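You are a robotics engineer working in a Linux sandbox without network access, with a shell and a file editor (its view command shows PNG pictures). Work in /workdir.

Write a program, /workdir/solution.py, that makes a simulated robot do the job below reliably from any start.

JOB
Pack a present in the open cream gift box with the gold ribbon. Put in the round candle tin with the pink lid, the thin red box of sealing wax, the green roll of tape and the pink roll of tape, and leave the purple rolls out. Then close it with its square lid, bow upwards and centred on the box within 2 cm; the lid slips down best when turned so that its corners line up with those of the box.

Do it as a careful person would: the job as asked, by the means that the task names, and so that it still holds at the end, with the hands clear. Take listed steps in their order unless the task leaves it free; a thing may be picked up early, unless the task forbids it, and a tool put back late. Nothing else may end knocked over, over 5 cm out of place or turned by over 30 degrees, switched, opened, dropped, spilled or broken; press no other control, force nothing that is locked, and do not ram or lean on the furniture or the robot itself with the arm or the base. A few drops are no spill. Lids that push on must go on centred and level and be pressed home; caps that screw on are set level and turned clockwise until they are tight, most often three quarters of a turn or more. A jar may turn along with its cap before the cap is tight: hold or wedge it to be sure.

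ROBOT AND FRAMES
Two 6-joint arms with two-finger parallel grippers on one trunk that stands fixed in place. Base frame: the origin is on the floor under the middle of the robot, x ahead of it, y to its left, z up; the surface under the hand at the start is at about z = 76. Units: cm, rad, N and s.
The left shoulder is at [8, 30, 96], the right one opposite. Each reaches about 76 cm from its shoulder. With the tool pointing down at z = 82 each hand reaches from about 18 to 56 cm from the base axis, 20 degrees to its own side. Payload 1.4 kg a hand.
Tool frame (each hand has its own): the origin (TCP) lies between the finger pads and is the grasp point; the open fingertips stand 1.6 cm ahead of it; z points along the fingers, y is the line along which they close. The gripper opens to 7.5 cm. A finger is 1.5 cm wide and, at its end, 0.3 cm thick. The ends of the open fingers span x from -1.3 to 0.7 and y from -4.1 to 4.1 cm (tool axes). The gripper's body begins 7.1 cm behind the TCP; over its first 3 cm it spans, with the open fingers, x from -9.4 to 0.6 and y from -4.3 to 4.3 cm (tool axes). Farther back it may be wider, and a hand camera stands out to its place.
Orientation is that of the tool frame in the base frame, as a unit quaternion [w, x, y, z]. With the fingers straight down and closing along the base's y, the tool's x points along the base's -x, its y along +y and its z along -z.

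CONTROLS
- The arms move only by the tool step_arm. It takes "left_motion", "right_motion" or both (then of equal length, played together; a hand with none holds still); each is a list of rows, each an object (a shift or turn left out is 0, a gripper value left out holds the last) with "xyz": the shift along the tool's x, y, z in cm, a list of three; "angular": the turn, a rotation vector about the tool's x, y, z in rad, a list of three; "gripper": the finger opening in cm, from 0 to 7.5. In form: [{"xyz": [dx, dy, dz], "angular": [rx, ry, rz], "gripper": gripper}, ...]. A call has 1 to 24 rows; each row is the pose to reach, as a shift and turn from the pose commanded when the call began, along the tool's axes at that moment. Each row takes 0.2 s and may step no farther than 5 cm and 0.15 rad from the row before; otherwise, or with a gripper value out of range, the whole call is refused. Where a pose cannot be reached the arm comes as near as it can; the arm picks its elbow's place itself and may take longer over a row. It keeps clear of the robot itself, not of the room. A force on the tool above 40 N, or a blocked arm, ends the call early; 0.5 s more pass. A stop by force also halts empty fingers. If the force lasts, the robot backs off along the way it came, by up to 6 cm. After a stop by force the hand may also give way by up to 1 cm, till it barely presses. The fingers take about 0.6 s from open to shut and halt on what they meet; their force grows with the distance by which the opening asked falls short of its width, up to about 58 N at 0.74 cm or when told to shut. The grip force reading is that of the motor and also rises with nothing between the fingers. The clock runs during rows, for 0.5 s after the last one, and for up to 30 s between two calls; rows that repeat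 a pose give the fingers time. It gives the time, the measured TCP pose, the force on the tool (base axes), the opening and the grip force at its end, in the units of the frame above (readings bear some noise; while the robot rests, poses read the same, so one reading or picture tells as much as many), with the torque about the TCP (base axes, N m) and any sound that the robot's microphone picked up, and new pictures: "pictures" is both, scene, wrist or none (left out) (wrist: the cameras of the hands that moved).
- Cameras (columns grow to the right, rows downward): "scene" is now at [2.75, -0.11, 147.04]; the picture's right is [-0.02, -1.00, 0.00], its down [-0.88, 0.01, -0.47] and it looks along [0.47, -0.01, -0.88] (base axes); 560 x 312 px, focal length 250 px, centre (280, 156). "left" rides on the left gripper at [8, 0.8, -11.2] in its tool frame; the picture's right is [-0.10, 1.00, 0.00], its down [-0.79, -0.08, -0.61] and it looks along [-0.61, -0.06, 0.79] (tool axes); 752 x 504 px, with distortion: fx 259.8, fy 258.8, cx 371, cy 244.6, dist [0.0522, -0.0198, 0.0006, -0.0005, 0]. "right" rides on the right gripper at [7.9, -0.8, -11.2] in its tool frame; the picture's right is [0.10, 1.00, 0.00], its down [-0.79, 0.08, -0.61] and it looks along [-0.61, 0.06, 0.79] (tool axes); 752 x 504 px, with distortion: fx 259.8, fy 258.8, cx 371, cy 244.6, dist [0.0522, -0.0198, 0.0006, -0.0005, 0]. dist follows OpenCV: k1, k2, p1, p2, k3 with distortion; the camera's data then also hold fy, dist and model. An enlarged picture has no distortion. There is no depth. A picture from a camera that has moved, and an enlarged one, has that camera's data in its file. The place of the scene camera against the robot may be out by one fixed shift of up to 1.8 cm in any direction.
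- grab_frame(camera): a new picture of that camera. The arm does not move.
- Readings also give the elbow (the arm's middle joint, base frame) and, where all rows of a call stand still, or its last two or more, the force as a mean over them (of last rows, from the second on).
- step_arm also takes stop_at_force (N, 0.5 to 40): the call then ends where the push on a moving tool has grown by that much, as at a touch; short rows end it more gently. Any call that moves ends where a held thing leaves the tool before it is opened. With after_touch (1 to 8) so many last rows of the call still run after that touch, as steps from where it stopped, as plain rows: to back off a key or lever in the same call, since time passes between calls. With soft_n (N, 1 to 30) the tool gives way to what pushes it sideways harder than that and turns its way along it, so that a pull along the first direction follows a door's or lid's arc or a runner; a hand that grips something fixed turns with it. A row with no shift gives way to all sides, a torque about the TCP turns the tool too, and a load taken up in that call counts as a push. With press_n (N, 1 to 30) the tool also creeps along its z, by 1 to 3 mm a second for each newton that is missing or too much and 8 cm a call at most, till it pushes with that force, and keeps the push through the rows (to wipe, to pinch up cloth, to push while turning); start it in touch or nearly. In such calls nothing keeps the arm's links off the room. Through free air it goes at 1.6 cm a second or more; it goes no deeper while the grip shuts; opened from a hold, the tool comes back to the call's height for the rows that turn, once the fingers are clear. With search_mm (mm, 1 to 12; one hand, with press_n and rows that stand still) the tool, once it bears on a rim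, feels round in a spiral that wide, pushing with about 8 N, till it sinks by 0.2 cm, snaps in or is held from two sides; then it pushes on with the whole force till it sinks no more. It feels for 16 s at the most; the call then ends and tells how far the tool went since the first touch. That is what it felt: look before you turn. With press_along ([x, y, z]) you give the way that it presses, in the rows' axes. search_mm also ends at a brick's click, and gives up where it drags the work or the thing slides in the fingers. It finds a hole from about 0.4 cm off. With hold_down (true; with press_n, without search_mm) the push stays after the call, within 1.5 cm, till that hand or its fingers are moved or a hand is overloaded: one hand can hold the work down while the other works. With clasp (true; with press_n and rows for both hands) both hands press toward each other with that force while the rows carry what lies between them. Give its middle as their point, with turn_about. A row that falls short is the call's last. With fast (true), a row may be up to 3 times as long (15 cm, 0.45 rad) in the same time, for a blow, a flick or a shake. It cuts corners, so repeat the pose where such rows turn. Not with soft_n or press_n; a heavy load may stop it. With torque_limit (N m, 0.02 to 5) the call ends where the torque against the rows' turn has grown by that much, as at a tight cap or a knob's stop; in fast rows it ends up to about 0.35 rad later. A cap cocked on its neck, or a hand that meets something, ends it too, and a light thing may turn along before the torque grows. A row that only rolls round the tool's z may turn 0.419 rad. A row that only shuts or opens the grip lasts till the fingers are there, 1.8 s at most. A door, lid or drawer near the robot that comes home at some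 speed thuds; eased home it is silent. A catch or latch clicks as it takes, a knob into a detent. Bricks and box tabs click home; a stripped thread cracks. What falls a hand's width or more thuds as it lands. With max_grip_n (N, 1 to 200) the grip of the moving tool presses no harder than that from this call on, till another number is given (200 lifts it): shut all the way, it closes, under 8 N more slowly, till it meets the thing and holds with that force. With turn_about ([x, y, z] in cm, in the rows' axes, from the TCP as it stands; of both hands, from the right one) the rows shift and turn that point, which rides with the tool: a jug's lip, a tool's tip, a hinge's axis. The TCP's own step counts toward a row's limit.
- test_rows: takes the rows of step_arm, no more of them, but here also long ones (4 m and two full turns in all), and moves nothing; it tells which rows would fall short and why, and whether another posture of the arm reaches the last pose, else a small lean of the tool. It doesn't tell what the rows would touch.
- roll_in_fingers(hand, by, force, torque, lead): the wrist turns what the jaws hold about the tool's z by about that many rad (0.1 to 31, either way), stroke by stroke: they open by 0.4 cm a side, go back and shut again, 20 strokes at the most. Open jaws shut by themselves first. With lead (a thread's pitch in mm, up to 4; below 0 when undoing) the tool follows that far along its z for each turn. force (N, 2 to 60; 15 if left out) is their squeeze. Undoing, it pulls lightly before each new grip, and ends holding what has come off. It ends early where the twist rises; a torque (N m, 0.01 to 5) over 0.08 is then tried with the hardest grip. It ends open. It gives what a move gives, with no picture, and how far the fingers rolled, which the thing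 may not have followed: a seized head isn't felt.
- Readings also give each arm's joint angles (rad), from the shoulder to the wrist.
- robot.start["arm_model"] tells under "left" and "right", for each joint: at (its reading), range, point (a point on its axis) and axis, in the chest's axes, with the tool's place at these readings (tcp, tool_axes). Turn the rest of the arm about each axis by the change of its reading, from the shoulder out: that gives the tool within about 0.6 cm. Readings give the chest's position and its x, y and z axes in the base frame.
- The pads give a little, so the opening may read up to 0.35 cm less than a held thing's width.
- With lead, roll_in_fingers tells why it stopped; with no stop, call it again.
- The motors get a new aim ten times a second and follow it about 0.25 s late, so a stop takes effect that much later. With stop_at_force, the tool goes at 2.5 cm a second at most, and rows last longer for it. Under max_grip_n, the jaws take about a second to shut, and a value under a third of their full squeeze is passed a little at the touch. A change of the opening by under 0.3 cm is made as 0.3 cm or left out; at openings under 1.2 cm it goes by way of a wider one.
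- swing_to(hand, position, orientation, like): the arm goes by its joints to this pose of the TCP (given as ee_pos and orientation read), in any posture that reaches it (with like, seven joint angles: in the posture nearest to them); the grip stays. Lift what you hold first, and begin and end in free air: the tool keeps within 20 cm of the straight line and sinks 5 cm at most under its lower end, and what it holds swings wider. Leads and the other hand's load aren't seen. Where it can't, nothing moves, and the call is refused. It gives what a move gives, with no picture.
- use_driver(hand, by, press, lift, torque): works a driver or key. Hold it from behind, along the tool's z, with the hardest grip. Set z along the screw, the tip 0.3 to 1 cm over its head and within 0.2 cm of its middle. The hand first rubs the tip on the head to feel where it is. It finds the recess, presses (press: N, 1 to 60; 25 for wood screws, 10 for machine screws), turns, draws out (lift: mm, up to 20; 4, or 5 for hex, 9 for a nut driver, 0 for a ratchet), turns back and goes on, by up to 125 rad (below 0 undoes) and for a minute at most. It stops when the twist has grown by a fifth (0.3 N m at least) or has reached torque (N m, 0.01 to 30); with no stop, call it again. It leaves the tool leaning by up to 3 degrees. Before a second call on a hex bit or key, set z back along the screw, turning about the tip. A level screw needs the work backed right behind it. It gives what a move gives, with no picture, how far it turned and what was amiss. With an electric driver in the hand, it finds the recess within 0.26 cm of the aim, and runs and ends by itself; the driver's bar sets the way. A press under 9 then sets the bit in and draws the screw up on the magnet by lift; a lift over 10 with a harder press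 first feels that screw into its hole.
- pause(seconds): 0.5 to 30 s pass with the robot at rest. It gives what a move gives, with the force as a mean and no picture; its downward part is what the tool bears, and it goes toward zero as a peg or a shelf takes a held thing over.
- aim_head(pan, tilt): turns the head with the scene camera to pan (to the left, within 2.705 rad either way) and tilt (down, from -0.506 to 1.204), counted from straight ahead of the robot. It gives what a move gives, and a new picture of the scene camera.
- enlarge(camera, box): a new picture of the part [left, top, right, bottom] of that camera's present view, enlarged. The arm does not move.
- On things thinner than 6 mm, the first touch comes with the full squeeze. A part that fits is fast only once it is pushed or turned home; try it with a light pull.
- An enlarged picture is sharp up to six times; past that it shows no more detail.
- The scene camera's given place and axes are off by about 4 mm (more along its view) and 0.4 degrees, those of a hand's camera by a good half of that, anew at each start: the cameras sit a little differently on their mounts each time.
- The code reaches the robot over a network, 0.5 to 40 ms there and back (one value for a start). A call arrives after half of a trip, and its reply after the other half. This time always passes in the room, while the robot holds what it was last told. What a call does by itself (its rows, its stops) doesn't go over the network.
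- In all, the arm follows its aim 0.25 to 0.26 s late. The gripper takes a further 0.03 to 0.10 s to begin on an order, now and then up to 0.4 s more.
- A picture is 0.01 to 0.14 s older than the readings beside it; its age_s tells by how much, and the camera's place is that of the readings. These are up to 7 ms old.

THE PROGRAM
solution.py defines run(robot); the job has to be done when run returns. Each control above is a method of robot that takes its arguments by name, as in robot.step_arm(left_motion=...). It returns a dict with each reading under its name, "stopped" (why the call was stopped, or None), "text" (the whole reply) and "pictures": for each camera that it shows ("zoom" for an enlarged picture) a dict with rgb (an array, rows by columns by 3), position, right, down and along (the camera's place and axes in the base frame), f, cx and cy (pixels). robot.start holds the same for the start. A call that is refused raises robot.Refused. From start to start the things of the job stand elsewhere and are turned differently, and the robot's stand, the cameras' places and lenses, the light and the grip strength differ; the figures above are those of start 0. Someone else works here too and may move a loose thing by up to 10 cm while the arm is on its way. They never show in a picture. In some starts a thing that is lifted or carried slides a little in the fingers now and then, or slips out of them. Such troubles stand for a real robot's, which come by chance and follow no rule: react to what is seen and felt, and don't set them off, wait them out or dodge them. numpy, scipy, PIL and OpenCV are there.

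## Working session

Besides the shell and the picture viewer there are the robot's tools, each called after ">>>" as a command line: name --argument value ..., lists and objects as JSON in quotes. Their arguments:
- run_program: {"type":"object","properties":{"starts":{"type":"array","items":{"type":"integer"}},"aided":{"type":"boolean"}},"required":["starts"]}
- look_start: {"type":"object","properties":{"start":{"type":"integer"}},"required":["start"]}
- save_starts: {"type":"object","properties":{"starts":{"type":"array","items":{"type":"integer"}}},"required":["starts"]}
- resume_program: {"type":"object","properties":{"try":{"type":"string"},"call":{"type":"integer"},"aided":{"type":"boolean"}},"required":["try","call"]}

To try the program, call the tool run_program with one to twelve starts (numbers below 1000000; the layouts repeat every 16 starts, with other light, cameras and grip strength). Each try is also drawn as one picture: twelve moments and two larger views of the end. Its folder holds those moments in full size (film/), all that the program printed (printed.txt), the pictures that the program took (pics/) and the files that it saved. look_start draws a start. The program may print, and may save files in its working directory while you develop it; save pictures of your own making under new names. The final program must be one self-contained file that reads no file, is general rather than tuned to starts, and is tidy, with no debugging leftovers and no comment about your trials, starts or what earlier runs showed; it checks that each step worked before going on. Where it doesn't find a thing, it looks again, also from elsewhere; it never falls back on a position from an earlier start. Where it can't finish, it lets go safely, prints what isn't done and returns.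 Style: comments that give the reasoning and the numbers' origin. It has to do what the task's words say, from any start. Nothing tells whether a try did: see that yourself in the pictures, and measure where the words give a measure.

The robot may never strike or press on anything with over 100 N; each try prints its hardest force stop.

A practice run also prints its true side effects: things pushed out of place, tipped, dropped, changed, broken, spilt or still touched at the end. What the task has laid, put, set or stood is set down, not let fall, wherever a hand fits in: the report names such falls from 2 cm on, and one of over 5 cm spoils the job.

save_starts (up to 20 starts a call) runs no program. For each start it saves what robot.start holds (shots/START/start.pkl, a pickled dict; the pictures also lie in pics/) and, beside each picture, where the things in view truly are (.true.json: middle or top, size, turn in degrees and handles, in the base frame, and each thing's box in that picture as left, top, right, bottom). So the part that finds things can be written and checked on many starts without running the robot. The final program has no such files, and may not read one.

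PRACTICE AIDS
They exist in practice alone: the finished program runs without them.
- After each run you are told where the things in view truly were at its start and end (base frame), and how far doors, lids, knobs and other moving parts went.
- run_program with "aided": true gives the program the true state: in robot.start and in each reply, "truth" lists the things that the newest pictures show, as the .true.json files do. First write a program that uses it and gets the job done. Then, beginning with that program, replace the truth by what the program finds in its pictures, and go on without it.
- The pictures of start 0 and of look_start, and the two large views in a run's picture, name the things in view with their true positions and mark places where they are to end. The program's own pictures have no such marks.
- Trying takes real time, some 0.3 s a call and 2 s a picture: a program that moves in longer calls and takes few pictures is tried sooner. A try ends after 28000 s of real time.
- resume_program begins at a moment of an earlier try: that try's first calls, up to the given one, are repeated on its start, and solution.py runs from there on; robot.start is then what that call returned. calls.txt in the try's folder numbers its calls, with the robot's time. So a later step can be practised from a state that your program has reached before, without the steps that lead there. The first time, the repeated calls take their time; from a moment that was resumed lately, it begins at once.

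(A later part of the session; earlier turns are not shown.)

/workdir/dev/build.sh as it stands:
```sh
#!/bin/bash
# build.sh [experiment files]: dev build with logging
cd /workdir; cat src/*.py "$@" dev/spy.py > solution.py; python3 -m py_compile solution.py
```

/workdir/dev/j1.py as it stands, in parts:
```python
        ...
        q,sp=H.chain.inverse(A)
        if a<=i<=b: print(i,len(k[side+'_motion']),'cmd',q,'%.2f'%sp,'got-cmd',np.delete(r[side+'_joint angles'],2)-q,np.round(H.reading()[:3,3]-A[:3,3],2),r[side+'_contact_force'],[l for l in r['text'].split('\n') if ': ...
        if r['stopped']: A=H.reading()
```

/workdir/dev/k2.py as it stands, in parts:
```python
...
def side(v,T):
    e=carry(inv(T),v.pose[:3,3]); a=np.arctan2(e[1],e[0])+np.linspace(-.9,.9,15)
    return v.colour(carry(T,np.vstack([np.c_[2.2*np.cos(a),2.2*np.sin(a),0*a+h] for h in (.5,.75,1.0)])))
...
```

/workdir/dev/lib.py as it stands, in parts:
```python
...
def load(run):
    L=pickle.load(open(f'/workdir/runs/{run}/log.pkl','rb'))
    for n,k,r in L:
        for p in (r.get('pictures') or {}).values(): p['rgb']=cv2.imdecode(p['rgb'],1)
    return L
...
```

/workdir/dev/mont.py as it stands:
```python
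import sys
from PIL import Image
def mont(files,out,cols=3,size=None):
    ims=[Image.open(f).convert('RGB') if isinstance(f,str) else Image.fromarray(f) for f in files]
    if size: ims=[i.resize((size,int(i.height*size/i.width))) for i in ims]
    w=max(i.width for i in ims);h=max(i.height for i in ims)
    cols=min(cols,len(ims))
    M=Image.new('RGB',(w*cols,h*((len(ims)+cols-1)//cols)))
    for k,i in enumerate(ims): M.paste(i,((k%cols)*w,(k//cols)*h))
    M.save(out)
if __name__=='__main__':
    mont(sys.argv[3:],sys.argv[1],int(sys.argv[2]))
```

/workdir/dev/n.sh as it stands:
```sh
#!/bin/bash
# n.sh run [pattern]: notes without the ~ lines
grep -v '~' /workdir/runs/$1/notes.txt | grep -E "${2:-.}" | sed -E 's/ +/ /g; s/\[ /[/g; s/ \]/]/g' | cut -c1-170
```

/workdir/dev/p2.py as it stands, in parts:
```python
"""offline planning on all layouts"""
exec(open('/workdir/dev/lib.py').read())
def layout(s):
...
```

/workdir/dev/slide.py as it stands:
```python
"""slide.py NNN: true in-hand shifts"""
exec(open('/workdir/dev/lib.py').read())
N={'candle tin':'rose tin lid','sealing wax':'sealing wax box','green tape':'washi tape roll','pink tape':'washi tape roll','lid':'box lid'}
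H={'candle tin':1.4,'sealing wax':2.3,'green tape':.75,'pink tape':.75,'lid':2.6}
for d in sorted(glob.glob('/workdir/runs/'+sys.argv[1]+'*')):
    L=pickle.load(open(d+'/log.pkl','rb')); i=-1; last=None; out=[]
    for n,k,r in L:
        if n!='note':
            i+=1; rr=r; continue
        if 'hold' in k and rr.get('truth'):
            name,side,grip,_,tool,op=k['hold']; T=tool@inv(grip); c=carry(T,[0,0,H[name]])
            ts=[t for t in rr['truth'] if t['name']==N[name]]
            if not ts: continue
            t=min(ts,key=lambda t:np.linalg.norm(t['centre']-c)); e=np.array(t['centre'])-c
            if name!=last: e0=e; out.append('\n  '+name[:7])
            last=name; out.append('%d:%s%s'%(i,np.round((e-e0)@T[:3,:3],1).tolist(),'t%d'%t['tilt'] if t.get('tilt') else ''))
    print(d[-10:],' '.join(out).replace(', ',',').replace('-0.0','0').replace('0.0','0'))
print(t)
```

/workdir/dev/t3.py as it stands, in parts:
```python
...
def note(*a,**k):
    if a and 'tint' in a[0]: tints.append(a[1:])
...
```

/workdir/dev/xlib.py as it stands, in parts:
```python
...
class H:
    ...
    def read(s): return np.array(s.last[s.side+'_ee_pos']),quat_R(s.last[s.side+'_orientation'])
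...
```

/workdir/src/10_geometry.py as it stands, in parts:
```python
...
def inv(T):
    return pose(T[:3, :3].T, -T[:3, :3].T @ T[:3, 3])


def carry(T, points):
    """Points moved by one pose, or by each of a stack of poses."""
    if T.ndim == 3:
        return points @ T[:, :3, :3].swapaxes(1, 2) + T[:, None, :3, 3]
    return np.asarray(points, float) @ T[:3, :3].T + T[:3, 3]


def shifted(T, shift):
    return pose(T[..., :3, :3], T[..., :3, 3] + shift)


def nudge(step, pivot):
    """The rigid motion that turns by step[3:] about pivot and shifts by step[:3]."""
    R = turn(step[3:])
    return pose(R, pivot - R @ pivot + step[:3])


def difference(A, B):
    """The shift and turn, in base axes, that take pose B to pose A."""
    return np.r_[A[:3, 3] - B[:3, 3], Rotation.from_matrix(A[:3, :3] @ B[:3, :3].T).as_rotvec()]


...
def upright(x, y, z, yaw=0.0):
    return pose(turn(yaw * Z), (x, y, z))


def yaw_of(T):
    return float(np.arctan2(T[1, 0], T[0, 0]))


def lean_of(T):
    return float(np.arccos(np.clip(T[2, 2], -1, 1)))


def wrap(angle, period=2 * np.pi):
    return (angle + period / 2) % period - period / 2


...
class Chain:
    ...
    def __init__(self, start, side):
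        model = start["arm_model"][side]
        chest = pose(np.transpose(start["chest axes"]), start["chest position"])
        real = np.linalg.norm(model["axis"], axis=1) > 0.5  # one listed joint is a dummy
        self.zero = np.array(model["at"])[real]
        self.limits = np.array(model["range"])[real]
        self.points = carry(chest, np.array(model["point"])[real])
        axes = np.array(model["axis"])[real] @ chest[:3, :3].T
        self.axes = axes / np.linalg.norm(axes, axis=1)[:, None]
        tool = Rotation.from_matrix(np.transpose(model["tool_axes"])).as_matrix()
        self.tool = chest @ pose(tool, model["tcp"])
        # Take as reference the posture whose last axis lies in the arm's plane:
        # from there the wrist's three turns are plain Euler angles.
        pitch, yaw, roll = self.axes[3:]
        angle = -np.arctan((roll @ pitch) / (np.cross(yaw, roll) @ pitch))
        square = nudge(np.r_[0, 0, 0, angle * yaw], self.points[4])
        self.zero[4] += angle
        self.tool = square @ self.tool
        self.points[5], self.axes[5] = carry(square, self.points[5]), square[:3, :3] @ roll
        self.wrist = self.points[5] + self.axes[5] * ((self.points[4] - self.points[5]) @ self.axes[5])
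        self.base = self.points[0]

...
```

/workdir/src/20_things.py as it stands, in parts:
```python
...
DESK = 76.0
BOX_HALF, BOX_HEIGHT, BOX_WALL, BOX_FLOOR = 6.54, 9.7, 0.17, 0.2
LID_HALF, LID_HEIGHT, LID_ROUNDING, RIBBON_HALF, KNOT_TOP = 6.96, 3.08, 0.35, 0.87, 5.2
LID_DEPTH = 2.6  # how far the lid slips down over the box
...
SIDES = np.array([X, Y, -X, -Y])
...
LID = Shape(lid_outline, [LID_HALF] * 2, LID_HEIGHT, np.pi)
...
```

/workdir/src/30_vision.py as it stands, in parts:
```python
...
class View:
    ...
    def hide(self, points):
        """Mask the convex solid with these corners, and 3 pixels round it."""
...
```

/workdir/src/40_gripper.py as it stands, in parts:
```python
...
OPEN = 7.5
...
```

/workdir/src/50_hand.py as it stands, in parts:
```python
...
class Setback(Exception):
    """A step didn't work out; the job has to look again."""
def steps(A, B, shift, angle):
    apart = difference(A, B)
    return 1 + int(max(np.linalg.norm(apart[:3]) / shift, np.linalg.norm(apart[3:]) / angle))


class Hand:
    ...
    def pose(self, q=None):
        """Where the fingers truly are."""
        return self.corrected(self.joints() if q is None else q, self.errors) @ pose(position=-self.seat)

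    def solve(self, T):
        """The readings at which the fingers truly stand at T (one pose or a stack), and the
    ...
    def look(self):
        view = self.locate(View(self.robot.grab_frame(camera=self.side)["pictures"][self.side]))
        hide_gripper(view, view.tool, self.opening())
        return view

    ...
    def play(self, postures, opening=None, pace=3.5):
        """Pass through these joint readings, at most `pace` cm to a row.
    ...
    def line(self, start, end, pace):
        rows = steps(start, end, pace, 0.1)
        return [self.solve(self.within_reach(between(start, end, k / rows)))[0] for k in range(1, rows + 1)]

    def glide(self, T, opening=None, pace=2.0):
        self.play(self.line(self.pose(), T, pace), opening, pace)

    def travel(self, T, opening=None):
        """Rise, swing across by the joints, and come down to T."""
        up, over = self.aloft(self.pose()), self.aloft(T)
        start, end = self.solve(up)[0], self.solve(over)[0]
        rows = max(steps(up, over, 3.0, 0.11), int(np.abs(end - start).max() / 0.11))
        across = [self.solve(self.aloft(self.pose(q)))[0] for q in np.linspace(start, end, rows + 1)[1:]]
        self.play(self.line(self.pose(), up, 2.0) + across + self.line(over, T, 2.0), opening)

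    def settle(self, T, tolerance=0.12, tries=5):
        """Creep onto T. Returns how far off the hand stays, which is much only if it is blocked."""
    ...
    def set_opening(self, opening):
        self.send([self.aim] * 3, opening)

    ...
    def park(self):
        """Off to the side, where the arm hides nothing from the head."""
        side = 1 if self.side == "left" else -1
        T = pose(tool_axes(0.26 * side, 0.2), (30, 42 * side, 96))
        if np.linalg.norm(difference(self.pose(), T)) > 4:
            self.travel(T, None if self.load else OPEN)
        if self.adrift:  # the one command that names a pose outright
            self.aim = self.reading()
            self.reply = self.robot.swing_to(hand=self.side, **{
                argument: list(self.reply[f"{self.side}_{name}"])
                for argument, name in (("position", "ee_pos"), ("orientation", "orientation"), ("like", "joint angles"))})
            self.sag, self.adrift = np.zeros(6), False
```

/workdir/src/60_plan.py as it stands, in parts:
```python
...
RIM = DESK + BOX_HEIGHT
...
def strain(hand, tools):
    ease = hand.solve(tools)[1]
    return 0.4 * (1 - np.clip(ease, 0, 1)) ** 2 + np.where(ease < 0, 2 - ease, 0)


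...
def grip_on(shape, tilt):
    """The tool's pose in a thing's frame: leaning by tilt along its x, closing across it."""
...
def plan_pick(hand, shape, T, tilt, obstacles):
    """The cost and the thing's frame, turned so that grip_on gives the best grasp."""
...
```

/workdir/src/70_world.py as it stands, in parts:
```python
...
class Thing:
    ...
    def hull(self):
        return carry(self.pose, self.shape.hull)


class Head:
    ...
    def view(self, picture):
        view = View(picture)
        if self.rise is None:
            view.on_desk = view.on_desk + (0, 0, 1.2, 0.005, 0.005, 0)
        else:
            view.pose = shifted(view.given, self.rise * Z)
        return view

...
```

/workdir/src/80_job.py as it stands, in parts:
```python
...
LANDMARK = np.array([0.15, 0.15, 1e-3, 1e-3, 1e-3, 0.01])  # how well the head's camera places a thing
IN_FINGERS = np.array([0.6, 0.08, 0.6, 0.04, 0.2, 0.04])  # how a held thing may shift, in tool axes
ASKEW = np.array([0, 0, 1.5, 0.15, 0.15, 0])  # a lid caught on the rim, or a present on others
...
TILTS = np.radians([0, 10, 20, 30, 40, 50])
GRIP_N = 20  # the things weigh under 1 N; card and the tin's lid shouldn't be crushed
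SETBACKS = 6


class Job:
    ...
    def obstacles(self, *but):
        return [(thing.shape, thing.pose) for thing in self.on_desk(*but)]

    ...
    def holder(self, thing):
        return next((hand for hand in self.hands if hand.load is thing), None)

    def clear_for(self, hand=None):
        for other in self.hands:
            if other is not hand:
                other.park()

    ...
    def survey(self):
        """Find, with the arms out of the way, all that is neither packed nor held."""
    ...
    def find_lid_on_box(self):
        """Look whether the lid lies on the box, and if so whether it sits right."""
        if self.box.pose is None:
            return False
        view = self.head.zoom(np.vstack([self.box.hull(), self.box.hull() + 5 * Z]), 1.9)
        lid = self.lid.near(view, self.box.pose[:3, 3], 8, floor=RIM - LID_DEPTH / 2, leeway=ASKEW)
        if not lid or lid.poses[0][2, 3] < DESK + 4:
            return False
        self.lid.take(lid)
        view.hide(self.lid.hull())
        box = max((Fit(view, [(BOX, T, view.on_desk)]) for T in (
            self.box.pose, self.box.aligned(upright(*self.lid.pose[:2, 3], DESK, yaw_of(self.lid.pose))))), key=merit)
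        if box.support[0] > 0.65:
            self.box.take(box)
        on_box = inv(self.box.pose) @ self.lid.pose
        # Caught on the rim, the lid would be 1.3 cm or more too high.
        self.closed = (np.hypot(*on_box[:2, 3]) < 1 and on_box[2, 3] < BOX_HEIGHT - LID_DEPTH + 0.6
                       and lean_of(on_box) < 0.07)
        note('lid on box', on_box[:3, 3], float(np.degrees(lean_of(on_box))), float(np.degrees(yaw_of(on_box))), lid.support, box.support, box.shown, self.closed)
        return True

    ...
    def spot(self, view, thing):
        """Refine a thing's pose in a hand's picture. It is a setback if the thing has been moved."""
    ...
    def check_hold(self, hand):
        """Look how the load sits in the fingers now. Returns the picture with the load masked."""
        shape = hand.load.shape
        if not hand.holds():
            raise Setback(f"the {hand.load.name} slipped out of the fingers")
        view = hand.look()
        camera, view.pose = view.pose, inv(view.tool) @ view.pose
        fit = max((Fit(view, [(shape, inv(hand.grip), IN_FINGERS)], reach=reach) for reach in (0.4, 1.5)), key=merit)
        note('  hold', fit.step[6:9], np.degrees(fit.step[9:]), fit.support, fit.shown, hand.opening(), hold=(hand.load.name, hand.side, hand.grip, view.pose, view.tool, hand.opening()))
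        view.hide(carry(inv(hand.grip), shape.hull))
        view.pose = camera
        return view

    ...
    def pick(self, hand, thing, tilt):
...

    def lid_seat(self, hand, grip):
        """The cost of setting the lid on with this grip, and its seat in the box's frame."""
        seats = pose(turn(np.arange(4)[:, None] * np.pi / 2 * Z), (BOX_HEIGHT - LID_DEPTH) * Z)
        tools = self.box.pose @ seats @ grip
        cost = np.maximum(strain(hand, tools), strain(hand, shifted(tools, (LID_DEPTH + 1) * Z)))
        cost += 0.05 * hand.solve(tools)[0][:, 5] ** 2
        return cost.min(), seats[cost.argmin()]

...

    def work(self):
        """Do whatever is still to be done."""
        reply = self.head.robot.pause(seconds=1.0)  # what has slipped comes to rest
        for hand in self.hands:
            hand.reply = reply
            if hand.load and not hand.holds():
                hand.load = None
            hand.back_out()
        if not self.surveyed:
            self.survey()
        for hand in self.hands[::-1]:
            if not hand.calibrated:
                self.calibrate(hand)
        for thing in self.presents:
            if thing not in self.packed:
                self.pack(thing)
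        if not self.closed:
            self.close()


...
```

```bash
cd /workdir
python3 - <<'E'
import re
s=open('src/80_job.py').read()
a=s.index('    def lid_seat(self'); b=s.index('    def work(self)')
s=s[:a]+'''    def lid_way(self, hand, grip):
        """The cost of setting the lid on with this grip, and the lid's poses on the way.

        The lid has only 0.17 cm of play a side, and the arm wobbles by as much. So it goes on
        corner first, wide of the box, and draws first one and then the other of that corner's
        walls against the box, which squares the box to it. It keeps on drawing while it is
        levelled, so that all the play is at the far walls as they pass the rim.
        """
        plans = []
        for quarter, corner in np.ndindex(4, 4):
            a, b = self.box.pose[:3, :3] @ SIDES[corner], self.box.pose[:3, :3] @ SIDES[corner - 1]
            seat = self.box.pose @ upright(0, 0, BOX_HEIGHT, quarter * np.pi / 2)
            way = np.array([nudge(np.r_[out_a * a + out_b * b - depth * Z, lean * np.cross(Z, a + b) / np.sqrt(2)],
                                  seat[:3, 3] + LID_HALF * (a + b)) @ seat for out_a, out_b, depth, lean in LID_WAY])
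            outward = (seat[:3, 3] - hand.chain.base)[:2]
            # Pressed down, the arm gives way outward: with the near corner first, that helps.
            cost = (strain(hand, way @ grip).max() + 0.05 * (hand.solve(way @ grip)[0][:, 5] ** 2).max()
                    + 0.1 * (a + b)[:2] @ outward / np.linalg.norm(outward))
            plans.append((cost, way))
        return min(plans, key=lambda plan: plan[0])

    def close(self):
        if not self.holder(self.lid):
            if self.lid.pose is None:
                raise Setback("the lid isn't to be seen")
            cost, tilt, hand = min(((plan_pick(hand, LID, self.lid.pose, tilt, self.obstacles(self.lid))[0]
                                     + self.lid_way(hand, grip_on(LID, tilt))[0] + 0.2 * tilt, tilt, hand)
                                    for hand in self.hands for tilt in TILTS), key=lambda plan: plan[0])
            note('CLOSE', hand.side, float(np.degrees(tilt)), float(cost))
            if self.lid.pose[2, 3] < DESK + 1:
                # The lid will hide the box, so the hand looks at it first, from about where it will be.
                self.clear_for(hand)
                T = self.lid_way(hand, grip_on(LID, tilt))[1][-1] @ grip_on(LID, tilt)
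                hand.travel(shifted(T, 6 * Z + 4 * np.cross(Z, T[:3, 1])), OPEN)
                self.spot(hand.look(), self.box)
            self.pick(hand, self.lid, tilt)
        hand, self.lid_tried = self.holder(self.lid), True
        self.put_lid_on(hand)
        hand.set_opening(4)
        hand.load, hand.way_out = None, []
        hand.glide(shifted(hand.pose(), 4 * Z))
        self.survey()
        if not self.closed:
            raise Setback("the lid doesn't sit right")

    def put_lid_on(self, hand):
        self.clear_for(hand)
        over, down, *drawing, level, sunk, seated = self.lid_way(hand, hand.grip)[1]
        hand.travel(shifted(over, 1.5 * Z) @ hand.grip)
        self.check_hold(hand)
        hand.glide(over @ hand.grip)
        hand.settle(over @ hand.grip, 0.15)
        for T in (down, *drawing):
            hand.glide(T @ hand.grip, pace=0.3)
            miss = hand.settle(T @ hand.grip, 0.2, 3)
            note('lid step', miss)
        hand.play(hand.line(hand.pose(), level @ hand.grip, 0.25) + hand.line(level @ hand.grip, sunk @ hand.grip, 0.25))
        self.check_hold(hand)
        caught = carry(hand.pose() @ inv(hand.grip), LID.hull[:len(LID.hull) // 2])[:, 2].max() > RIM - 0.7
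        note('lid sunk', difference(hand.pose() @ inv(hand.grip), sunk), caught)
        if caught:
            hand.glide(shifted(hand.pose(), 3 * Z), pace=1.0)
            raise Setback("the lid caught on the rim")
        hand.glide(seated @ hand.grip, pace=0.4)
        miss = hand.settle(seated @ hand.grip, 0.25, 2)
        note('lid seated', miss)

'''+s[b:]
s=s.replace('''SETBACKS = 6
''','''# The lid's way on: its first corner's offsets beyond the box's two walls and depth below the rim,
# and its lean. At 0.19 rad the next two corners are 1.9 cm higher, so they stay over the rim.
LID_WAY = [(0.6, 0.6, -0.6, 0.19), (0.6, 0.6, 1.2, 0.19), (-0.55, 0.6, 1.2, 0.19), (-0.55, -0.55, 1.2, 0.19),
           (-0.95, -0.95, 1.2, 0), (-1.05, -1.05, 1.7, 0), (0, 0, LID_DEPTH + 0.1, 0)]
SETBACKS = 6
''')
s=s.replace('''IN_FINGERS = np.array([0.6, 0.08, 0.6, 0.04, 0.2, 0.04])''','''IN_FINGERS = np.array([0.6, 0.1, 0.6, 0.08, 0.2, 0.08])''')
s=s.replace('''        view.hide(carry(inv(hand.grip), shape.hull))
        view.pose = camera''','''        if shape is LID and fit.support[0] > 0.6:
            hand.grip = inv(fit.poses[0])
        view.hide(carry(inv(hand.grip), shape.hull))
        view.pose = camera''')
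s=s.replace('''        # Caught on the rim, the lid would be 1.3 cm or more too high.
        self.closed = (np.hypot(*on_box[:2, 3]) < 1 and on_box[2, 3] < BOX_HEIGHT - LID_DEPTH + 0.6
                       and lean_of(on_box) < 0.07)''','''        # One picture tells the distance poorly, so the lid's offset is taken across the line of
        # sight. Caught on the rim, it would lean by 0.18 rad or be 2.6 cm too high.
        sight = carry(inv(self.box.pose), view.pose[:3, 3]) - on_box[:3, 3]
        offset = on_box[:3, 3] - (BOX_HEIGHT - LID_DEPTH) * Z
        self.closed = (np.linalg.norm(np.cross(offset, sight)) < 0.6 * np.linalg.norm(sight)
                       and offset[2] < 1.4 and lean_of(on_box) < 0.08)''')
open('src/80_job.py','w').write(s)
s=open('src/50_hand.py').read()
s=s.replace('''        """Off to the side, where the arm hides nothing from the head."""''','''        """Off to the side, where the arm hides nothing from the head, but still over the desk."""''').replace('(30, 42 * side, 96)','(38, 42 * side, 96)')
s=s.replace("rows = steps(start, end, pace, 0.1)\n        return [self.solve","rows = steps(start, end, pace, min(0.1, pace / 10))\n        return [self.solve")
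open('src/50_hand.py','w').write(s)
E
cat > dev/x_lid.py <<'E'

def _truth(job):
    r = job.head.robot.grab_frame(camera="scene")
    t = {x['name']: x for x in r['truth']}
    return t.get('gift box'), t.get('box lid')
def _rel(job, tag):
    b, l = _truth(job)
    note(tag, 'lid-box', np.array(l['centre']) - b['centre'], 'yaw', wrap(l['yaw'] - b['yaw'], 90), 'tilt', l['tilt'], b['tilt'], 'box', np.array(b['centre'][:2]), b['yaw'])
    return b, l
_put = Job.put_lid_on
def _trials(job, hand):
    box0 = job.box.pose; b0, _ = _truth(job)
    for dx, dy, yaw in TRIALS:
        b, _ = _truth(job)
        note('---', dx, dy, yaw, np.array(b['centre'][:2]))
        job.box.pose = upright(*(box0[:2, 3] + np.array(b['centre'][:2]) - b0['centre'][:2] + (dx, dy)), DESK, yaw_of(box0) + np.radians(b['yaw'] - b0['yaw'] + yaw))
        try:
            _put(job, hand)
            _rel(job, 'END')
            if (dx, dy, yaw) != TRIALS[-1]: hand.glide(shifted(hand.pose(), 4 * Z), pace=0.7)
        except Setback as e:
            note('SETBACK', e); _rel(job, 'FAIL')
Job.put_lid_on = _trials
TRIALS = [(0, 0, 0), (.35, .35, 0), (-.35, -.35, 0), (.35, -.35, 2), (-.35, .35, -2), (0, 0, 0.01)]
E
dev/build.sh dev/x_lid.py
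```

```text
(no output)
```

>>> run_program --starts '[0,6,2,7]' --aided true

```text
start 0: the program ran to its end; ended at 412 s after 332 calls; force stops 0; side effects: none; picture: runs/019_start0/film.png
truly, at the start (base frame, cm): rose candle tin middle [55.0, 18.0, 76.8], turned -90.0 degrees; gift box middle [48.4, 0.8, 80.8], turned -90.0 degrees; sealing wax box middle [38.1, 16.7, 78.3], turned 61.0 degrees; washi tape roll middle [34.9, 1.8, 76.7], turned 8.0 degrees; washi tape roll middle [35.5, -7.0, 76.7], turned -22.0 degrees; box lid middle [42.1, -20.1, 78.6], turned -159.0 degrees; polishing block middle [50.0, 40.0, 78.6], turned -90.0 degrees; rose tin lid middle [55.0, 18.0, 77.4], turned -90.0 degrees; eraser middle [58.5, 32.5, 76.6], turned -20.0 degrees; sticker pack middle [59.6, -20.5, 81.7], turned -90.0 degrees; card drawer middle [48.0, 28.3, 65.9], slid to 0.0 (shut 0.0, open 30.0); polish tin lid middle [50.0, 49.5, 78.3], turned -90.0 degrees; tape drawer middle [48.0, -26.0, 65.9], slid to 0.0 (shut 0.0, open 30.0); beeswax polish tin middle [50.0, 49.5, 77.3], turned -90.0 degrees; sticker pack middle [62.4, -20.0, 81.9], turned -90.0 degrees; kraft card middle [60.0, -42.0, 76.0], turned -93.0 degrees
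truly, at the end (base frame, cm): rose candle tin middle [52.2, 3.4, 77.2], turned -67.0 degrees; gift box middle [49.8, 1.3, 80.8], turned -90.0 degrees; sealing wax box middle [49.8, -1.6, 78.7], turned 79.0 degrees; box lid middle [49.8, 1.2, 85.7], turned -180.0 degrees; polishing block middle [50.0, 40.0, 78.6], turned -90.0 degrees; polish tin lid middle [50.0, 49.5, 78.3], turned -90.0 degrees; beeswax polish tin middle [50.0, 49.5, 77.3], turned -90.0 degrees; eraser middle [58.5, 32.5, 76.6], turned -20.0 degrees; wooden rubber stamp middle [59.0, -55.0, 79.9], turned -90.0 degrees; duster middle [53.5, 62.5, 80.6], turned 0.0 degrees; kraft card middle [60.0, -42.0, 76.0], turned -93.0 degrees; tester pad middle [63.8, 42.0, 76.3], turned -86.0 degrees; card drawer middle [48.0, 28.3, 65.9], slid to 0.0 (shut 0.0, open 30.0); sticker pack middle [59.6, -20.5, 81.7], turned -90.0 degrees; tape drawer middle [48.0, -26.0, 65.9], slid to 0.0 (shut 0.0, open 30.0); sticker pack middle [62.4, -20.0, 81.9], turned -90.0 degrees
truly, parts that move: card drawer slides from 0 (shut) to 300 (open) mm: 0 at the start, 0 to 0 on the way, 0 at the end; tape drawer slides from 0 (shut) to 300 (open) mm: 0 at the start, 0 to 0 on the way, 0 at the end; bow notebook cover turns from 0 (shut) to 180 (open) degrees: -0 at the start, -0 to -0 on the way, -0 at the end
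Looking again: stopped in row 5 (left hand): the held thing left the tool; the commanded pose is now the measured o
Looking again: the pink tape isn't where it was
Looking again: the right hand fell short

start 6: the program ran to its end; ended at 408 s after 341 calls; force stops 0; side effects: none; picture: runs/019_start6/film.png
truly, at the start (base frame, cm): rose candle tin middle [60.0, 18.0, 76.8], turned -90.0 degrees; gift box middle [59.9, 0.0, 80.8], turned 138.0 degrees; sealing wax box middle [46.3, 27.6, 78.3], turned -101.0 degrees; washi tape roll middle [37.2, 12.9, 76.7], turned -71.0 degrees; washi tape roll middle [39.3, -2.1, 76.7], turned -13.0 degrees; box lid middle [46.9, -21.5, 78.6], turned -74.0 degrees; rose tin lid middle [60.0, 18.0, 77.4], turned -90.0 degrees; card drawer middle [53.0, 28.3, 65.9], slid to 0.0 (shut 0.0, open 30.0); tape drawer middle [53.0, -26.0, 65.9], slid to 0.0 (shut 0.0, open 30.0); polish tin lid middle [55.0, 49.5, 78.3], turned -90.0 degrees; eraser middle [63.5, 32.5, 76.6], turned -20.0 degrees; beeswax polish tin middle [55.0, 49.5, 77.3], turned -90.0 degrees; sticker pack middle [64.6, -20.5, 81.7], turned -90.0 degrees; sticker pack middle [67.4, -20.0, 81.9], turned -90.0 degrees; kraft card middle [65.0, -42.0, 76.0], turned -93.0 degrees; sticker pack middle [68.8, -19.5, 82.1], turned -90.0 degrees
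truly, at the end (base frame, cm): gift box middle [59.2, 0.2, 80.8], turned 137.0 degrees; box lid middle [59.1, 0.1, 85.7], turned -43.0 degrees; polishing block middle [55.0, 40.0, 78.6], turned -90.0 degrees; polish tin lid middle [55.0, 49.5, 78.3], turned -90.0 degrees; beeswax polish tin middle [55.0, 49.5, 77.3], turned -90.0 degrees; duster middle [58.5, 62.5, 80.6], turned 0.0 degrees; wooden rubber stamp middle [64.0, -55.0, 79.9], turned -90.0 degrees; kraft card middle [65.0, -42.0, 76.0], turned -93.0 degrees; eraser middle [63.5, 32.5, 76.6], turned -20.0 degrees; card drawer middle [53.0, 28.3, 65.9], slid to 0.0 (shut 0.0, open 30.0); tape drawer middle [53.0, -26.0, 65.9], slid to 0.0 (shut 0.0, open 30.0); tester pad middle [68.8, 42.0, 76.3], turned -86.0 degrees; sticker pack middle [64.6, -20.5, 81.7], turned -90.0 degrees; sticker pack middle [67.4, -20.0, 81.9], turned -90.0 degrees; sticker pack middle [68.8, -19.5, 82.1], turned -90.0 degrees; ink pad middle [69.0, -68.0, 76.8], turned -90.0 degrees
truly, parts that move: card drawer slides from 0 (shut) to 300 (open) mm: 0 at the start, 0 to 0 on the way, 0 at the end; tape drawer slides from 0 (shut) to 300 (open) mm: 0 at the start, 0 to 0 on the way, 0 at the end; bow notebook cover turns from 0 (shut) to 180 (open) degrees: -0 at the start, -0 to -0 on the way, -0 at the end
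Looking again: the green tape isn't to be seen
Looking again: the right hand fell short
Looking again: the pink tape isn't where it was
Looking again: the right hand fell short

start 2: the program ran to its end; ended at 384 s after 287 calls; force stops 0; side effects: none; picture: runs/019_start2/film.png
truly, at the start (base frame, cm): rose candle tin middle [50.0, 18.0, 76.8], turned -90.0 degrees; gift box middle [49.2, 0.3, 80.8], turned -152.0 degrees; sealing wax box middle [27.0, 26.1, 78.3], turned -154.0 degrees; washi tape roll middle [28.4, 11.6, 76.7], turned 37.0 degrees; washi tape roll middle [27.0, -2.1, 76.7], turned 34.0 degrees; box lid middle [32.8, -21.7, 78.6], turned 82.0 degrees; polishing block middle [45.0, 40.0, 78.6], turned -90.0 degrees; eraser middle [53.5, 32.5, 76.6], turned -20.0 degrees; sticker pack middle [54.6, -20.5, 81.7], turned -90.0 degrees; rose tin lid middle [50.0, 18.0, 77.4], turned -90.0 degrees; sticker pack middle [57.4, -20.0, 81.9], turned -90.0 degrees; polish tin lid middle [45.0, 49.5, 78.3], turned -90.0 degrees; sticker pack middle [58.8, -19.5, 82.1], turned -90.0 degrees; card drawer middle [43.0, 28.3, 65.9], slid to 0.0 (shut 0.0, open 30.0); kraft card middle [55.0, -42.0, 76.0], turned -93.0 degrees; tape drawer middle [43.0, -26.0, 65.9], slid to 0.0 (shut 0.0, open 30.0)
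truly, at the end (base frame, cm): gift box middle [49.4, 1.5, 80.8], turned -151.0 degrees; box lid middle [49.3, 1.4, 85.7], turned 119.0 degrees; polishing block middle [45.0, 40.0, 78.6], turned -90.0 degrees; polish tin lid middle [45.0, 49.5, 78.3], turned -90.0 degrees; beeswax polish tin middle [45.0, 49.5, 77.3], turned -90.0 degrees; eraser middle [53.5, 32.5, 76.6], turned -20.0 degrees; kraft card middle [55.0, -42.0, 76.0], turned -93.0 degrees; wooden rubber stamp middle [54.0, -55.0, 79.9], turned -90.0 degrees; duster middle [48.5, 62.5, 80.6], turned 0.0 degrees; tester pad middle [58.8, 42.0, 76.3], turned -86.0 degrees; sticker pack middle [54.6, -20.5, 81.7], turned -90.0 degrees; card drawer middle [43.0, 28.3, 65.9], slid to 0.0 (shut 0.0, open 30.0); sticker pack middle [57.4, -20.0, 81.9], turned -90.0 degrees; sticker pack middle [58.8, -19.5, 82.1], turned -90.0 degrees; tape drawer middle [43.0, -26.0, 65.9], slid to 0.0 (shut 0.0, open 30.0); sticker pack middle [63.2, -21.8, 82.5], turned -90.0 degrees
truly, parts that move: card drawer slides from 0 (shut) to 300 (open) mm: 0 at the start, 0 to 0 on the way, 0 at the end; tape drawer slides from 0 (shut) to 300 (open) mm: 0 at the start, 0 to 0 on the way, 0 at the end; bow notebook cover turns from 0 (shut) to 180 (open) degrees: -0 at the start, -0 to -0 on the way, -0 at the end

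start 7: the program ran to its end; ended at 408 s after 309 calls; force stops 0; side effects: none; picture: runs/019_start7/film.png
truly, at the start (base frame, cm): rose candle tin middle [50.0, 13.0, 76.8], turned -90.0 degrees; gift box middle [42.5, -10.0, 80.8], turned -29.0 degrees; sealing wax box middle [29.0, 8.9, 78.3], turned -34.0 degrees; washi tape roll middle [38.2, 7.0, 76.7], turned -78.0 degrees; washi tape roll middle [27.1, -14.2, 76.7], turned -3.0 degrees; box lid middle [35.8, -30.4, 78.6], turned 90.0 degrees; polishing block middle [45.0, 35.0, 78.6], turned -90.0 degrees; sticker pack middle [54.6, -25.5, 81.7], turned -90.0 degrees; polish tin lid middle [45.0, 44.5, 78.3], turned -90.0 degrees; eraser middle [53.5, 27.5, 76.6], turned -20.0 degrees; beeswax polish tin middle [45.0, 44.5, 77.3], turned -90.0 degrees; sticker pack middle [57.4, -25.0, 81.9], turned -90.0 degrees; sticker pack middle [58.8, -24.5, 82.1], turned -90.0 degrees; sticker pack middle [60.2, -23.7, 81.7], turned -90.0 degrees; rose tin lid middle [50.0, 13.0, 77.4], turned -90.0 degrees; tape drawer middle [43.0, -31.0, 65.9], slid to 0.0 (shut 0.0, open 30.0)
truly, at the end (base frame, cm): gift box middle [43.8, -7.9, 80.8], turned -31.0 degrees; sealing wax box middle [40.9, -6.2, 78.7], turned -37.0 degrees; washi tape roll middle [43.6, -9.6, 79.0], turned -79.0 degrees; box lid middle [43.7, -8.0, 85.7], turned 59.0 degrees; polish tin lid middle [45.0, 44.5, 78.3], turned -90.0 degrees; beeswax polish tin middle [45.0, 44.5, 77.3], turned -90.0 degrees; polishing block middle [45.0, 35.0, 78.6], turned -90.0 degrees; duster middle [48.5, 57.5, 80.6], turned 0.0 degrees; sticker pack middle [54.6, -25.5, 81.7], turned -90.0 degrees; kraft card middle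 [55.0, -47.0, 76.0], turned -93.0 degrees; sticker pack middle [57.4, -25.0, 81.9], turned -90.0 degrees; eraser middle [53.5, 27.5, 76.6], turned -20.0 degrees; tester pad middle [58.8, 37.0, 76.3], turned -86.0 degrees; sticker pack middle [58.8, -24.5, 82.1], turned -90.0 degrees; wooden rubber stamp middle [54.0, -60.0, 79.9], turned -90.0 degrees; sticker pack middle [60.2, -23.7, 81.7], turned -90.0 degrees
truly, parts that move: tape drawer slides from 0 (shut) to 300 (open) mm: 0 at the start, 0 to 0 on the way, 0 at the end; card drawer slides from 0 (shut) to 300 (open) mm: 0 at the start, 0 to 0 on the way, 0 at the end; bow notebook cover turns from 0 (shut) to 180 (open) degrees: -0 at the start, -0 to -0 on the way, -0 at the end
Looking again: the sealing wax isn't where it was
Looking again: the left hand fell short
```

```bash
cd /workdir; for s in 0 6 2 7; do echo == $s; dev/n.sh 019_start$s 'PACK|CLOSE|END|FAIL|STOP|SETB|on box|NOT SEEN|MISS|BLOCK' | sed -E 's/lid-box//; s/ box \[/ B[/' | cut -c1-200; done; python3 dev/slide.py 019 | grep -v '^  lid' | cut -c1-200 | head -n -1
```

```text
== 0
[32] PACK candle tin left 50. 0.
[42] STOPPED stopped in row 5 (left hand): the held thing left the tool; the commanded pose is now the measured one []
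[42] SETBACK stopped in row 5 (left hand): the held thing left the tool; the commanded pose is now the measured one
[53] PACK candle tin left 40. 0.01
[85] PACK sealing wax left 30. 0.3
[110] PACK green tape right 30. 0.19
[141] PACK pink tape right 30. 0.09
[145] SETBACK the pink tape isn't where it was
[153] PACK pink tape right 40. 0.11
[181] STOPPED None ["right hand out of reach, approached as far as the arm can: row 1 (row 1: the arm can't take that pose from this posture; short by 0.0 cm and 0.07 rad
[181] SETBACK the right hand fell short
[191] CLOSE right 30. -0.01
[223] END  [0. -0.1 4.9] yaw -1. tilt 0 0 B[48.2 1.] -91.
[243] END  [-0.1 -0.1 5.] yaw 0. tilt 1 0 B[48.9 1.5] -91.
[264] END  [-0.1 -0.1 5.1] yaw -1. tilt 1 0 B[48.7 1.2] -91.
[282] END  [0. -0.1 5.] yaw 0. tilt 1 0 B[49.5 1.2] -90.
[306] SETBACK the lid caught on the rim
[307] FAIL  [1. 0.9 9.2] yaw -5. tilt 4 0 B[49.3 0.9] -89.
[327] END  [0. -0.1 5.1] yaw 0. tilt 1 0 B[49.9 1.4] -89.
[332] lid on B[-0.42 -0.09 7.46] 0.16 0.02 [0.84] [1.] [0.27] True
== 6
[19] MISSING green tape
[40] PACK candle tin left 40. 0.07
[72] PACK sealing wax left 40. 0.53
[103] NOT SEEN in box sealing wax
[108] SETBACK the green tape isn't to be seen
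[120] PACK green tape right 40. 0.2
[148] STOPPED None ["right hand out of reach, approached as far as the arm can: row 1 (row 1: the arm can't take that pose from this posture; short by 0.0 cm and 0.087 ra
[148] SETBACK the right hand fell short
[159] PACK pink tape right 40. 0.08
[163] SETBACK the pink tape isn't where it was
[171] PACK pink tape right 40. 0.17
[196] STOPPED None ["right hand out of reach, approached as far as the arm can: row 1 (row 1: the arm can't take that pose from this posture; short by 0.0 cm and 0.052 ra
[196] SETBACK the right hand fell short
[206] CLOSE left 50. 0.06
[242] END  [-0.1 -0.1 5.] yaw 0. tilt 0 0 B[58.8 -0.6] 135.
[261] END  [-0.1 0. 5.] yaw 0. tilt 1 0 B[59.2 -0.2] 136.
[277] SETBACK the lid caught on the rim
[278] FAIL  [0.2 -0.2 8.5] yaw 0. tilt 7 0 B[59.3 -0.5] 135.
[296] END  [-0.1 0.1 5.] yaw 0. tilt 1 0 B[59.9 -0.8] 138.
[316] END  [-0.1 0.1 5.] yaw -1. tilt 0 0 B[58.9 0.] 137.
[336] END  [-0.1 -0.1 4.9] yaw 0. tilt 0 0 B[59.2 0.2] 137.
[341] lid on B[-0.41 0.33 7.45] 0.31 90.36 [0.82] [0.99] [0.35] True
== 2
[32] PACK candle tin left 20. 0.04
[56] PACK sealing wax left 30. 0.28
[86] PACK green tape right 30. 0.15
[120] PACK pink tape left 10. 0.18
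[149] CLOSE left 40. 0.03
[184] END  [-0.1 0. 5.] yaw 0. tilt 1 0 B[49.5 0.4] -153.
[203] END  [-0.1 0.1 5.] yaw 0. tilt 1 0 B[50.1 0.9] -152.
[221] END  [-0.1 0. 5.] yaw 0. tilt 1 0 B[49.8 0.8] -152.
[245] END  [0. -0.1 5.3] yaw 0. tilt 3 0 B[50.2 0.7] -149.
[264] END  [0. 0.1 5.] yaw 0. tilt 1 0 B[49.6 1.2] -151.
[282] END  [-0.1 -0.1 5.] yaw 0. tilt 0 0 B[49.4 1.5] -151.
[287] lid on B[-0.39 0.19 7.45] 1.34 89.37 [0.73] [0.98] [0.32] True
== 7
[32] PACK candle tin left 40. -0.04
[64] PACK sealing wax left 30. 0.27
[68] SETBACK the sealing wax isn't where it was
[78] PACK sealing wax right 20. 0.2
[108] PACK green tape left 40. 0.14
[135] STOPPED None ["left hand out of reach, approached as far as the arm can: row 1 (row 1: the arm can't take that pose from this posture; short by 0.0 cm and 0.087 rad
[135] SETBACK the left hand fell short
[146] PACK pink tape right 40. 0.19
[178] NOT SEEN in box pink tape
[178] CLOSE right 10. -0.02
[208] END  [-0.1 -0.1 5.] yaw 0. tilt 1 0 B[42.5 -9.1] -31.
[229] END  [0. -0.1 5.1] yaw 0. tilt 1 0 B[43.1 -8.5] -31.
[247] END  [0. -0.1 4.9] yaw 0. tilt 0 0 B[42.6 -8.6] -31.
[268] END  [-0.1 -0.1 5.1] yaw 0. tilt 2 0 B[43.4 -8.8] -29.
[284] END  [-0.1 0. 5.1] yaw 0. tilt 2 0 B[43.6 -8.2] -31.
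[304] END  [-0.1 -0.1 5.] yaw 0. tilt 1 0 B[43.8 -7.9] -31.
[309] lid on B[-0.26 0.53 7.8] 1.28 0.63 [0.97] [1.] [0.21] True
019_start0 
  candle  39:[0,0,0] 41:[-0.1,0.1,0]t1 60:[0,0,-0.1] 62:[0,0,-0.2]t1 64:[-0.1,0.3,-0.2]t11 67:[0,0.3,-0.2]t11 
  sealing 93:[0,0,0] 95:[-0.1,-0.1,0] 97:[-0.3,-0.1,0]t9 100:[-0.3,-0.2,-0.1]t9 
  green t 119:[0,0,0] 121:[-0.1,0,-0.1] 123:[0,0.1,-0.4]t5 126:[0,0,-0.5]t4 
  pink ta 163:[0,0,0] 165:[0,0,-0.1]t1 167:[0,0.1,0]t2 171:[0.2,-0.1,-0.1]t4 
019_start2 
  candle  40:[0,0,0] 42:[-0.1,-0.1,0]t1 44:[-0.2,0,-0.2]t13 46:[-0.2,0,-0.2]t13 
  sealing 66:[0,0,0]t1 68:[0,-0.1,0]t1 71:[-0.5,-0.4,-0.2]t3 73:[-0.6,-0.4,-0.2]t3 
  green t 96:[0,0,0] 98:[-0.1,0.1,-0.1]t1 100:[0.1,0,0]t6 102:[-0.2,0,0]t6 
  pink ta 130:[0,0,0] 132:[0,-0.1,-0.1] 134:[0.2,-0.3,0.1]t8 136:[0.2,-0.1,0.1]t8 
019_start6 
  candle  49:[0,0,0] 51:[0,-0.1,0]t1 53:[-0.2,-0.1,0]t14 55:[-0.1,-0.3,0.1]t14 
  sealing 82:[0,0,0] 84:[-0.1,0,-0.1] 86:[-0.4,0.3,0]t4 88:[-0.5,0.4,-0.1]t5 
  green t 131:[0,0,0] 133:[0,-0.1,-0.1] 135:[0,0.2,0.2]t5 137:[0,0,0.2]t5 
  pink ta 180:[0,0,0] 182:[-0.1,0,0] 184:[-0.1,0.1,0.1]t4 186:[-0.1,-0.3,0]t4 
019_start7 
  candle  41:[0,0,0] 43:[-0.2,0,-0.2] 45:[-0.2,-0.3,-0.1]t16 48:[0,-0.5,-0.2]t16 
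  sealing 86:[0,0,0] 88:[0,0,-0.1]t1 90:[0.1,0,0.1]t3 92:[-0.1,-0.2,0.2]t4 
  green t 118:[0,0,0] 120:[-0.1,-0.1,-0.1] 122:[-0.3,0,-0.1]t4 125:[-0.3,0,-0.1]t4 
  pink ta 156:[0,0,0] 158:[-0.1,0,0]t1 161:[0.4,-0.5,0.1] 163:[0.3,-0.6,0.1] 
```

```bash
cd /workdir && cat > /tmp/c.py <<'E'
exec(open('/workdir/dev/lib.py').read())
for run,i in (('019_start0',181),('019_start6',148),('019_start6',196),('019_start7',135)):
    C=[e for e in pickle.load(open(f'runs/{run}/log.pkl','rb')) if e[0]!='note']
    for j in (i-2,i-1,i,i+1):
        n,k,r=C[j]; side=[x for x in k if x.endswith('motion')]
        print(j,n,{a:(len(b),np.round(b[-1]['xyz'],2).tolist(),b[-1].get('gripper')) if a.endswith('motion') else b for a,b in k.items()})
        if side:
            s=side[0][:-7]; print('    ',np.array(r[s+'_joint angles']),r[s+'_ee_pos'],r[s+'_opening'],r[s+'_contact_force'])
    print([l for l in C[i][2]['text'].split('\n') if 'reach' in l])
print(np.array(C[0][2]['arm_model']['left']['range']).T)
C=[e for e in pickle.load(open(f'runs/019_start0/log.pkl','rb')) if e[0]!='note']
for j in (41,42,43): print(C[j][0],C[j][2]['text'][:700].replace('\n',' | '))
E
python3 /tmp/c.py; dev/n.sh 019_start0 | sed -n '/^\[29[0-9]/,/^\[307/p';  dev/n.sh 019_start6 | sed -n '/^\[26[2-9]/,/^\[278/p'
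```

```text
179 step_arm {'right_motion': (1, [0.17, 0.12, 0.08], None)}
     [ 0.54  0.82  0.    1.4   0.37  1.03 -0.72] [49.14, 2.87, 82.59] 4.12 [-1.8, -1.2, 4.0]
180 step_arm {'right_motion': (1, [0.0, 0.07, 0.09], None)}
     [ 0.54  0.82  0.    1.4   0.37  1.03 -0.72] [49.1, 2.94, 82.6] 4.12 [1.7, 0.4, 4.1]
181 step_arm {'right_motion': (3, [0.0, 0.0, 0.0], 4.800000000000001)}
     [ 0.54  0.82  0.    1.4   0.36  1.02 -0.72] [49.19, 3.07, 82.8] 4.83 [-1.6, -1.0, 0.6]
182 pause {'seconds': 1.0}
["right hand out of reach, approached as far as the arm can: row 1 (row 1: the arm can't take that pose from this posture; short by 0.0 cm and 0.07 rad)"]
146 step_arm {'right_motion': (1, [0.26, 0.13, 0.02], None)}
     [ 0.51  1.11  0.    0.96  0.28  1.49 -0.21] [61.92, 1.45, 81.58] 4.32 [7.2, 4.3, 3.3]
147 step_arm {'right_motion': (1, [0.22, -0.0, 0.04], None)}
     [ 0.51  1.1   0.    0.96  0.28  1.5  -0.21] [61.82, 1.53, 81.57] 4.32 [4.0, 1.3, 2.9]
148 step_arm {'right_motion': (3, [0.0, 0.0, 0.0], 4.800000000000001)}
     [ 0.51  1.1   0.    0.96  0.28  1.49 -0.21] [61.85, 1.56, 81.71] 4.79 [-2.5, -3.2, 0.0]
149 pause {'seconds': 1.0}
["right hand out of reach, approached as far as the arm can: row 1 (row 1: the arm can't take that pose from this posture; short by 0.0 cm and 0.087 rad)"]
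194 step_arm {'right_motion': (1, [-0.08, 0.17, -0.26], None)}
     [ 0.51  0.99  0.    1.12  0.22  1.53 -0.12] [60.47, 0.72, 83.03] 4.32 [0.5, 0.4, 2.4]
195 step_arm {'right_motion': (1, [0.07, 0.03, -0.1], None)}
     [ 0.51  0.99  0.    1.12  0.22  1.53 -0.12] [60.46, 0.75, 83.02] 4.32 [4.2, 2.3, 2.3]
196 step_arm {'right_motion': (3, [0.0, 0.0, 0.0], 4.800000000000001)}
     [ 0.51  0.99  0.    1.12  0.21  1.53 -0.12] [60.61, 0.77, 83.24] 4.79 [1.2, 0.9, -0.2]
197 pause {'seconds': 1.0}
["right hand out of reach, approached as far as the arm can: row 1 (row 1: the arm can't take that pose from this posture; short by 0.0 cm and 0.052 rad)"]
133 step_arm {'left_motion': (1, [0.19, -0.01, 0.13], None)}
     [0.87 0.86 0.   1.4  0.17 1.68 0.19] [43.43, -13.35, 81.47] 4.15 [-1.5, 0.3, 5.2]
134 step_arm {'left_motion': (1, [0.16, -0.02, 0.11], None)}
     [0.87 0.86 0.   1.4  0.17 1.68 0.19] [43.42, -13.37, 81.44] 4.15 [-1.6, 2.0, 6.1]
135 step_arm {'left_motion': (3, [0.0, 0.0, 0.0], 4.800000000000001)}
     [0.88 0.85 0.   1.4  0.16 1.68 0.19] [43.59, -13.64, 81.78] 4.84 [0.3, 0.0, -0.1]
136 pause {'seconds': 1.0}
["left hand out of reach, approached as far as the arm can: row 1 (row 1: the arm can't take that pose from this posture; short by 0.0 cm and 0.087 rad)"]
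[[-2.58 -1.54  0.    0.03 -1.54  0.03 -2.06]
 [ 3.02  2.06  0.    3.05  1.54  3.11  2.06]]
grab_frame taken
step_arm time: 58.1 | left_ee_pos: [53.82, 18.93, 89.51] | left_orientation: [0.4, 0.311, 0.847, -0.163] | left_contact_force: [-1.9, 0.2, -1.8] | left_ft_torque: [0.02, -0.09, 0.0] | left_opening: 5.07 | left_finger_force: 0.0 | left_joint angles: [0.101, 0.426, 0.0, 1.855, 0.077, 1.087, -0.401] | left_elbow: [18.8, 28.7, 119.99] | right_ee_pos: [37.55, -44.06, 96.58] | right_orientation: [0.128, 0.129, 0.983, -0.003] | right_contact_force: [-0.2, 0.0, 0.6] | right_ft_torque: [-0.01, -0.03, 0.0] | right_opening: 7.5 | right_finger_force: 0.0 | right_joint angles: [-0.433, 0.216, 0.0, 1.627, 1.052, 1.501, -0.164] | right_elbow: [13.0, -33.21, 121.8] | left joints allow a turn about the tool's z of: [1.571, -2.443] | chest position: [-0
pause time: 59.6 | left_ee_pos: [53.83, 18.93, 89.51] | left_orientation: [0.4, 0.311, 0.847, -0.163] | left_contact_force: [-0.3, 1.0, -1.3] | left_mean force: [-0.35, -0.15, -0.23] | left_ft_torque: [0.01, -0.06, -0.04] | left_opening: 2.68 | left_finger_force: 0.1 | left_joint angles: [0.101, 0.426, 0.0, 1.855, 0.077, 1.087, -0.401] | left_elbow: [18.8, 28.7, 119.99] | right_ee_pos: [37.55, -44.07, 96.58] | right_orientation: [0.128, 0.129, 0.983, -0.003] | right_contact_force: [0.8, 0.9, 0.3] | right_mean force: [-0.07, 0.27, -0.28] | right_ft_torque: [-0.02, 0.02, -0.02] | right_opening: 7.5 | right_finger_force: 0.0 | right_joint angles: [-0.433, 0.216, 0.0, 1.625, 1.052, 1.501, -0.164] | right_elbow: [13.0, -33.21, 121.8] | che
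[291] settle 4 [0.01 -0.1 -0.12] [0.07 0.16 0.05]
[295] settle 3 [0.25 0.14 0.46] [0.43 -1.11 -0.01]
[295] lid step [0.25 0.14 0.46]
[299] settle 3 [0.26 -0.41 0.11] [-1.42 -0.7 -0.06]
[299] lid step [0.26 -0.41 0.11]
[303] settle 3 [-0.31 -0.52 -0.26] [-1.95 0.57 0.16]
[303] lid step [-0.31 -0.52 -0.26]
[305] hold [0.44 -0.21 -0.27] [3.44 5.69 -0.62] [0.79] [0.94] 1.6
[305] lid sunk [0.29 -0.79 1.31 -0.06 0.06 -0.05] True
[306] SETBACK the lid caught on the rim
[307] FAIL lid-box [1. 0.9 9.2] yaw -5. tilt 4 0 box [49.3 0.9] -89.
[263] --- -0.35 -0.35 0 [58.6 -0.1]
[265] hold [-0.04 -0.02 0.04] [0.29 -0.65 -0.01] [0.77] [0.94] 1.73
[268] settle 2 [0.06 0.09 -0.02] [0.12 -0.01 0.17]
[269] settle 0 [-0.05 -0.08 -0.07] [-0.11 0.07 -0.57]
[269] lid step [-0.05 -0.08 -0.07]
[270] settle 0 [-0.08 -0.16 -0.11] [-0.13 0.05 -0.28]
[270] lid step [-0.08 -0.16 -0.11]
[274] settle 3 [-0.14 0.09 -0.22] [0.3 0.6 0.]
[274] lid step [-0.14 0.09 -0.22]
[276] hold [0.25 -0. -0.56] [-2.57 5.1 0.75] [0.72] [0.96] 1.73
[276] lid sunk [-0.36 0.18 0.22 0.08 0.04 0.03] True
[277] SETBACK the lid caught on the rim
[278] FAIL lid-box [0.2 -0.2 8.5] yaw 0. tilt 7 0 box [59.3 -0.5] 135.
```

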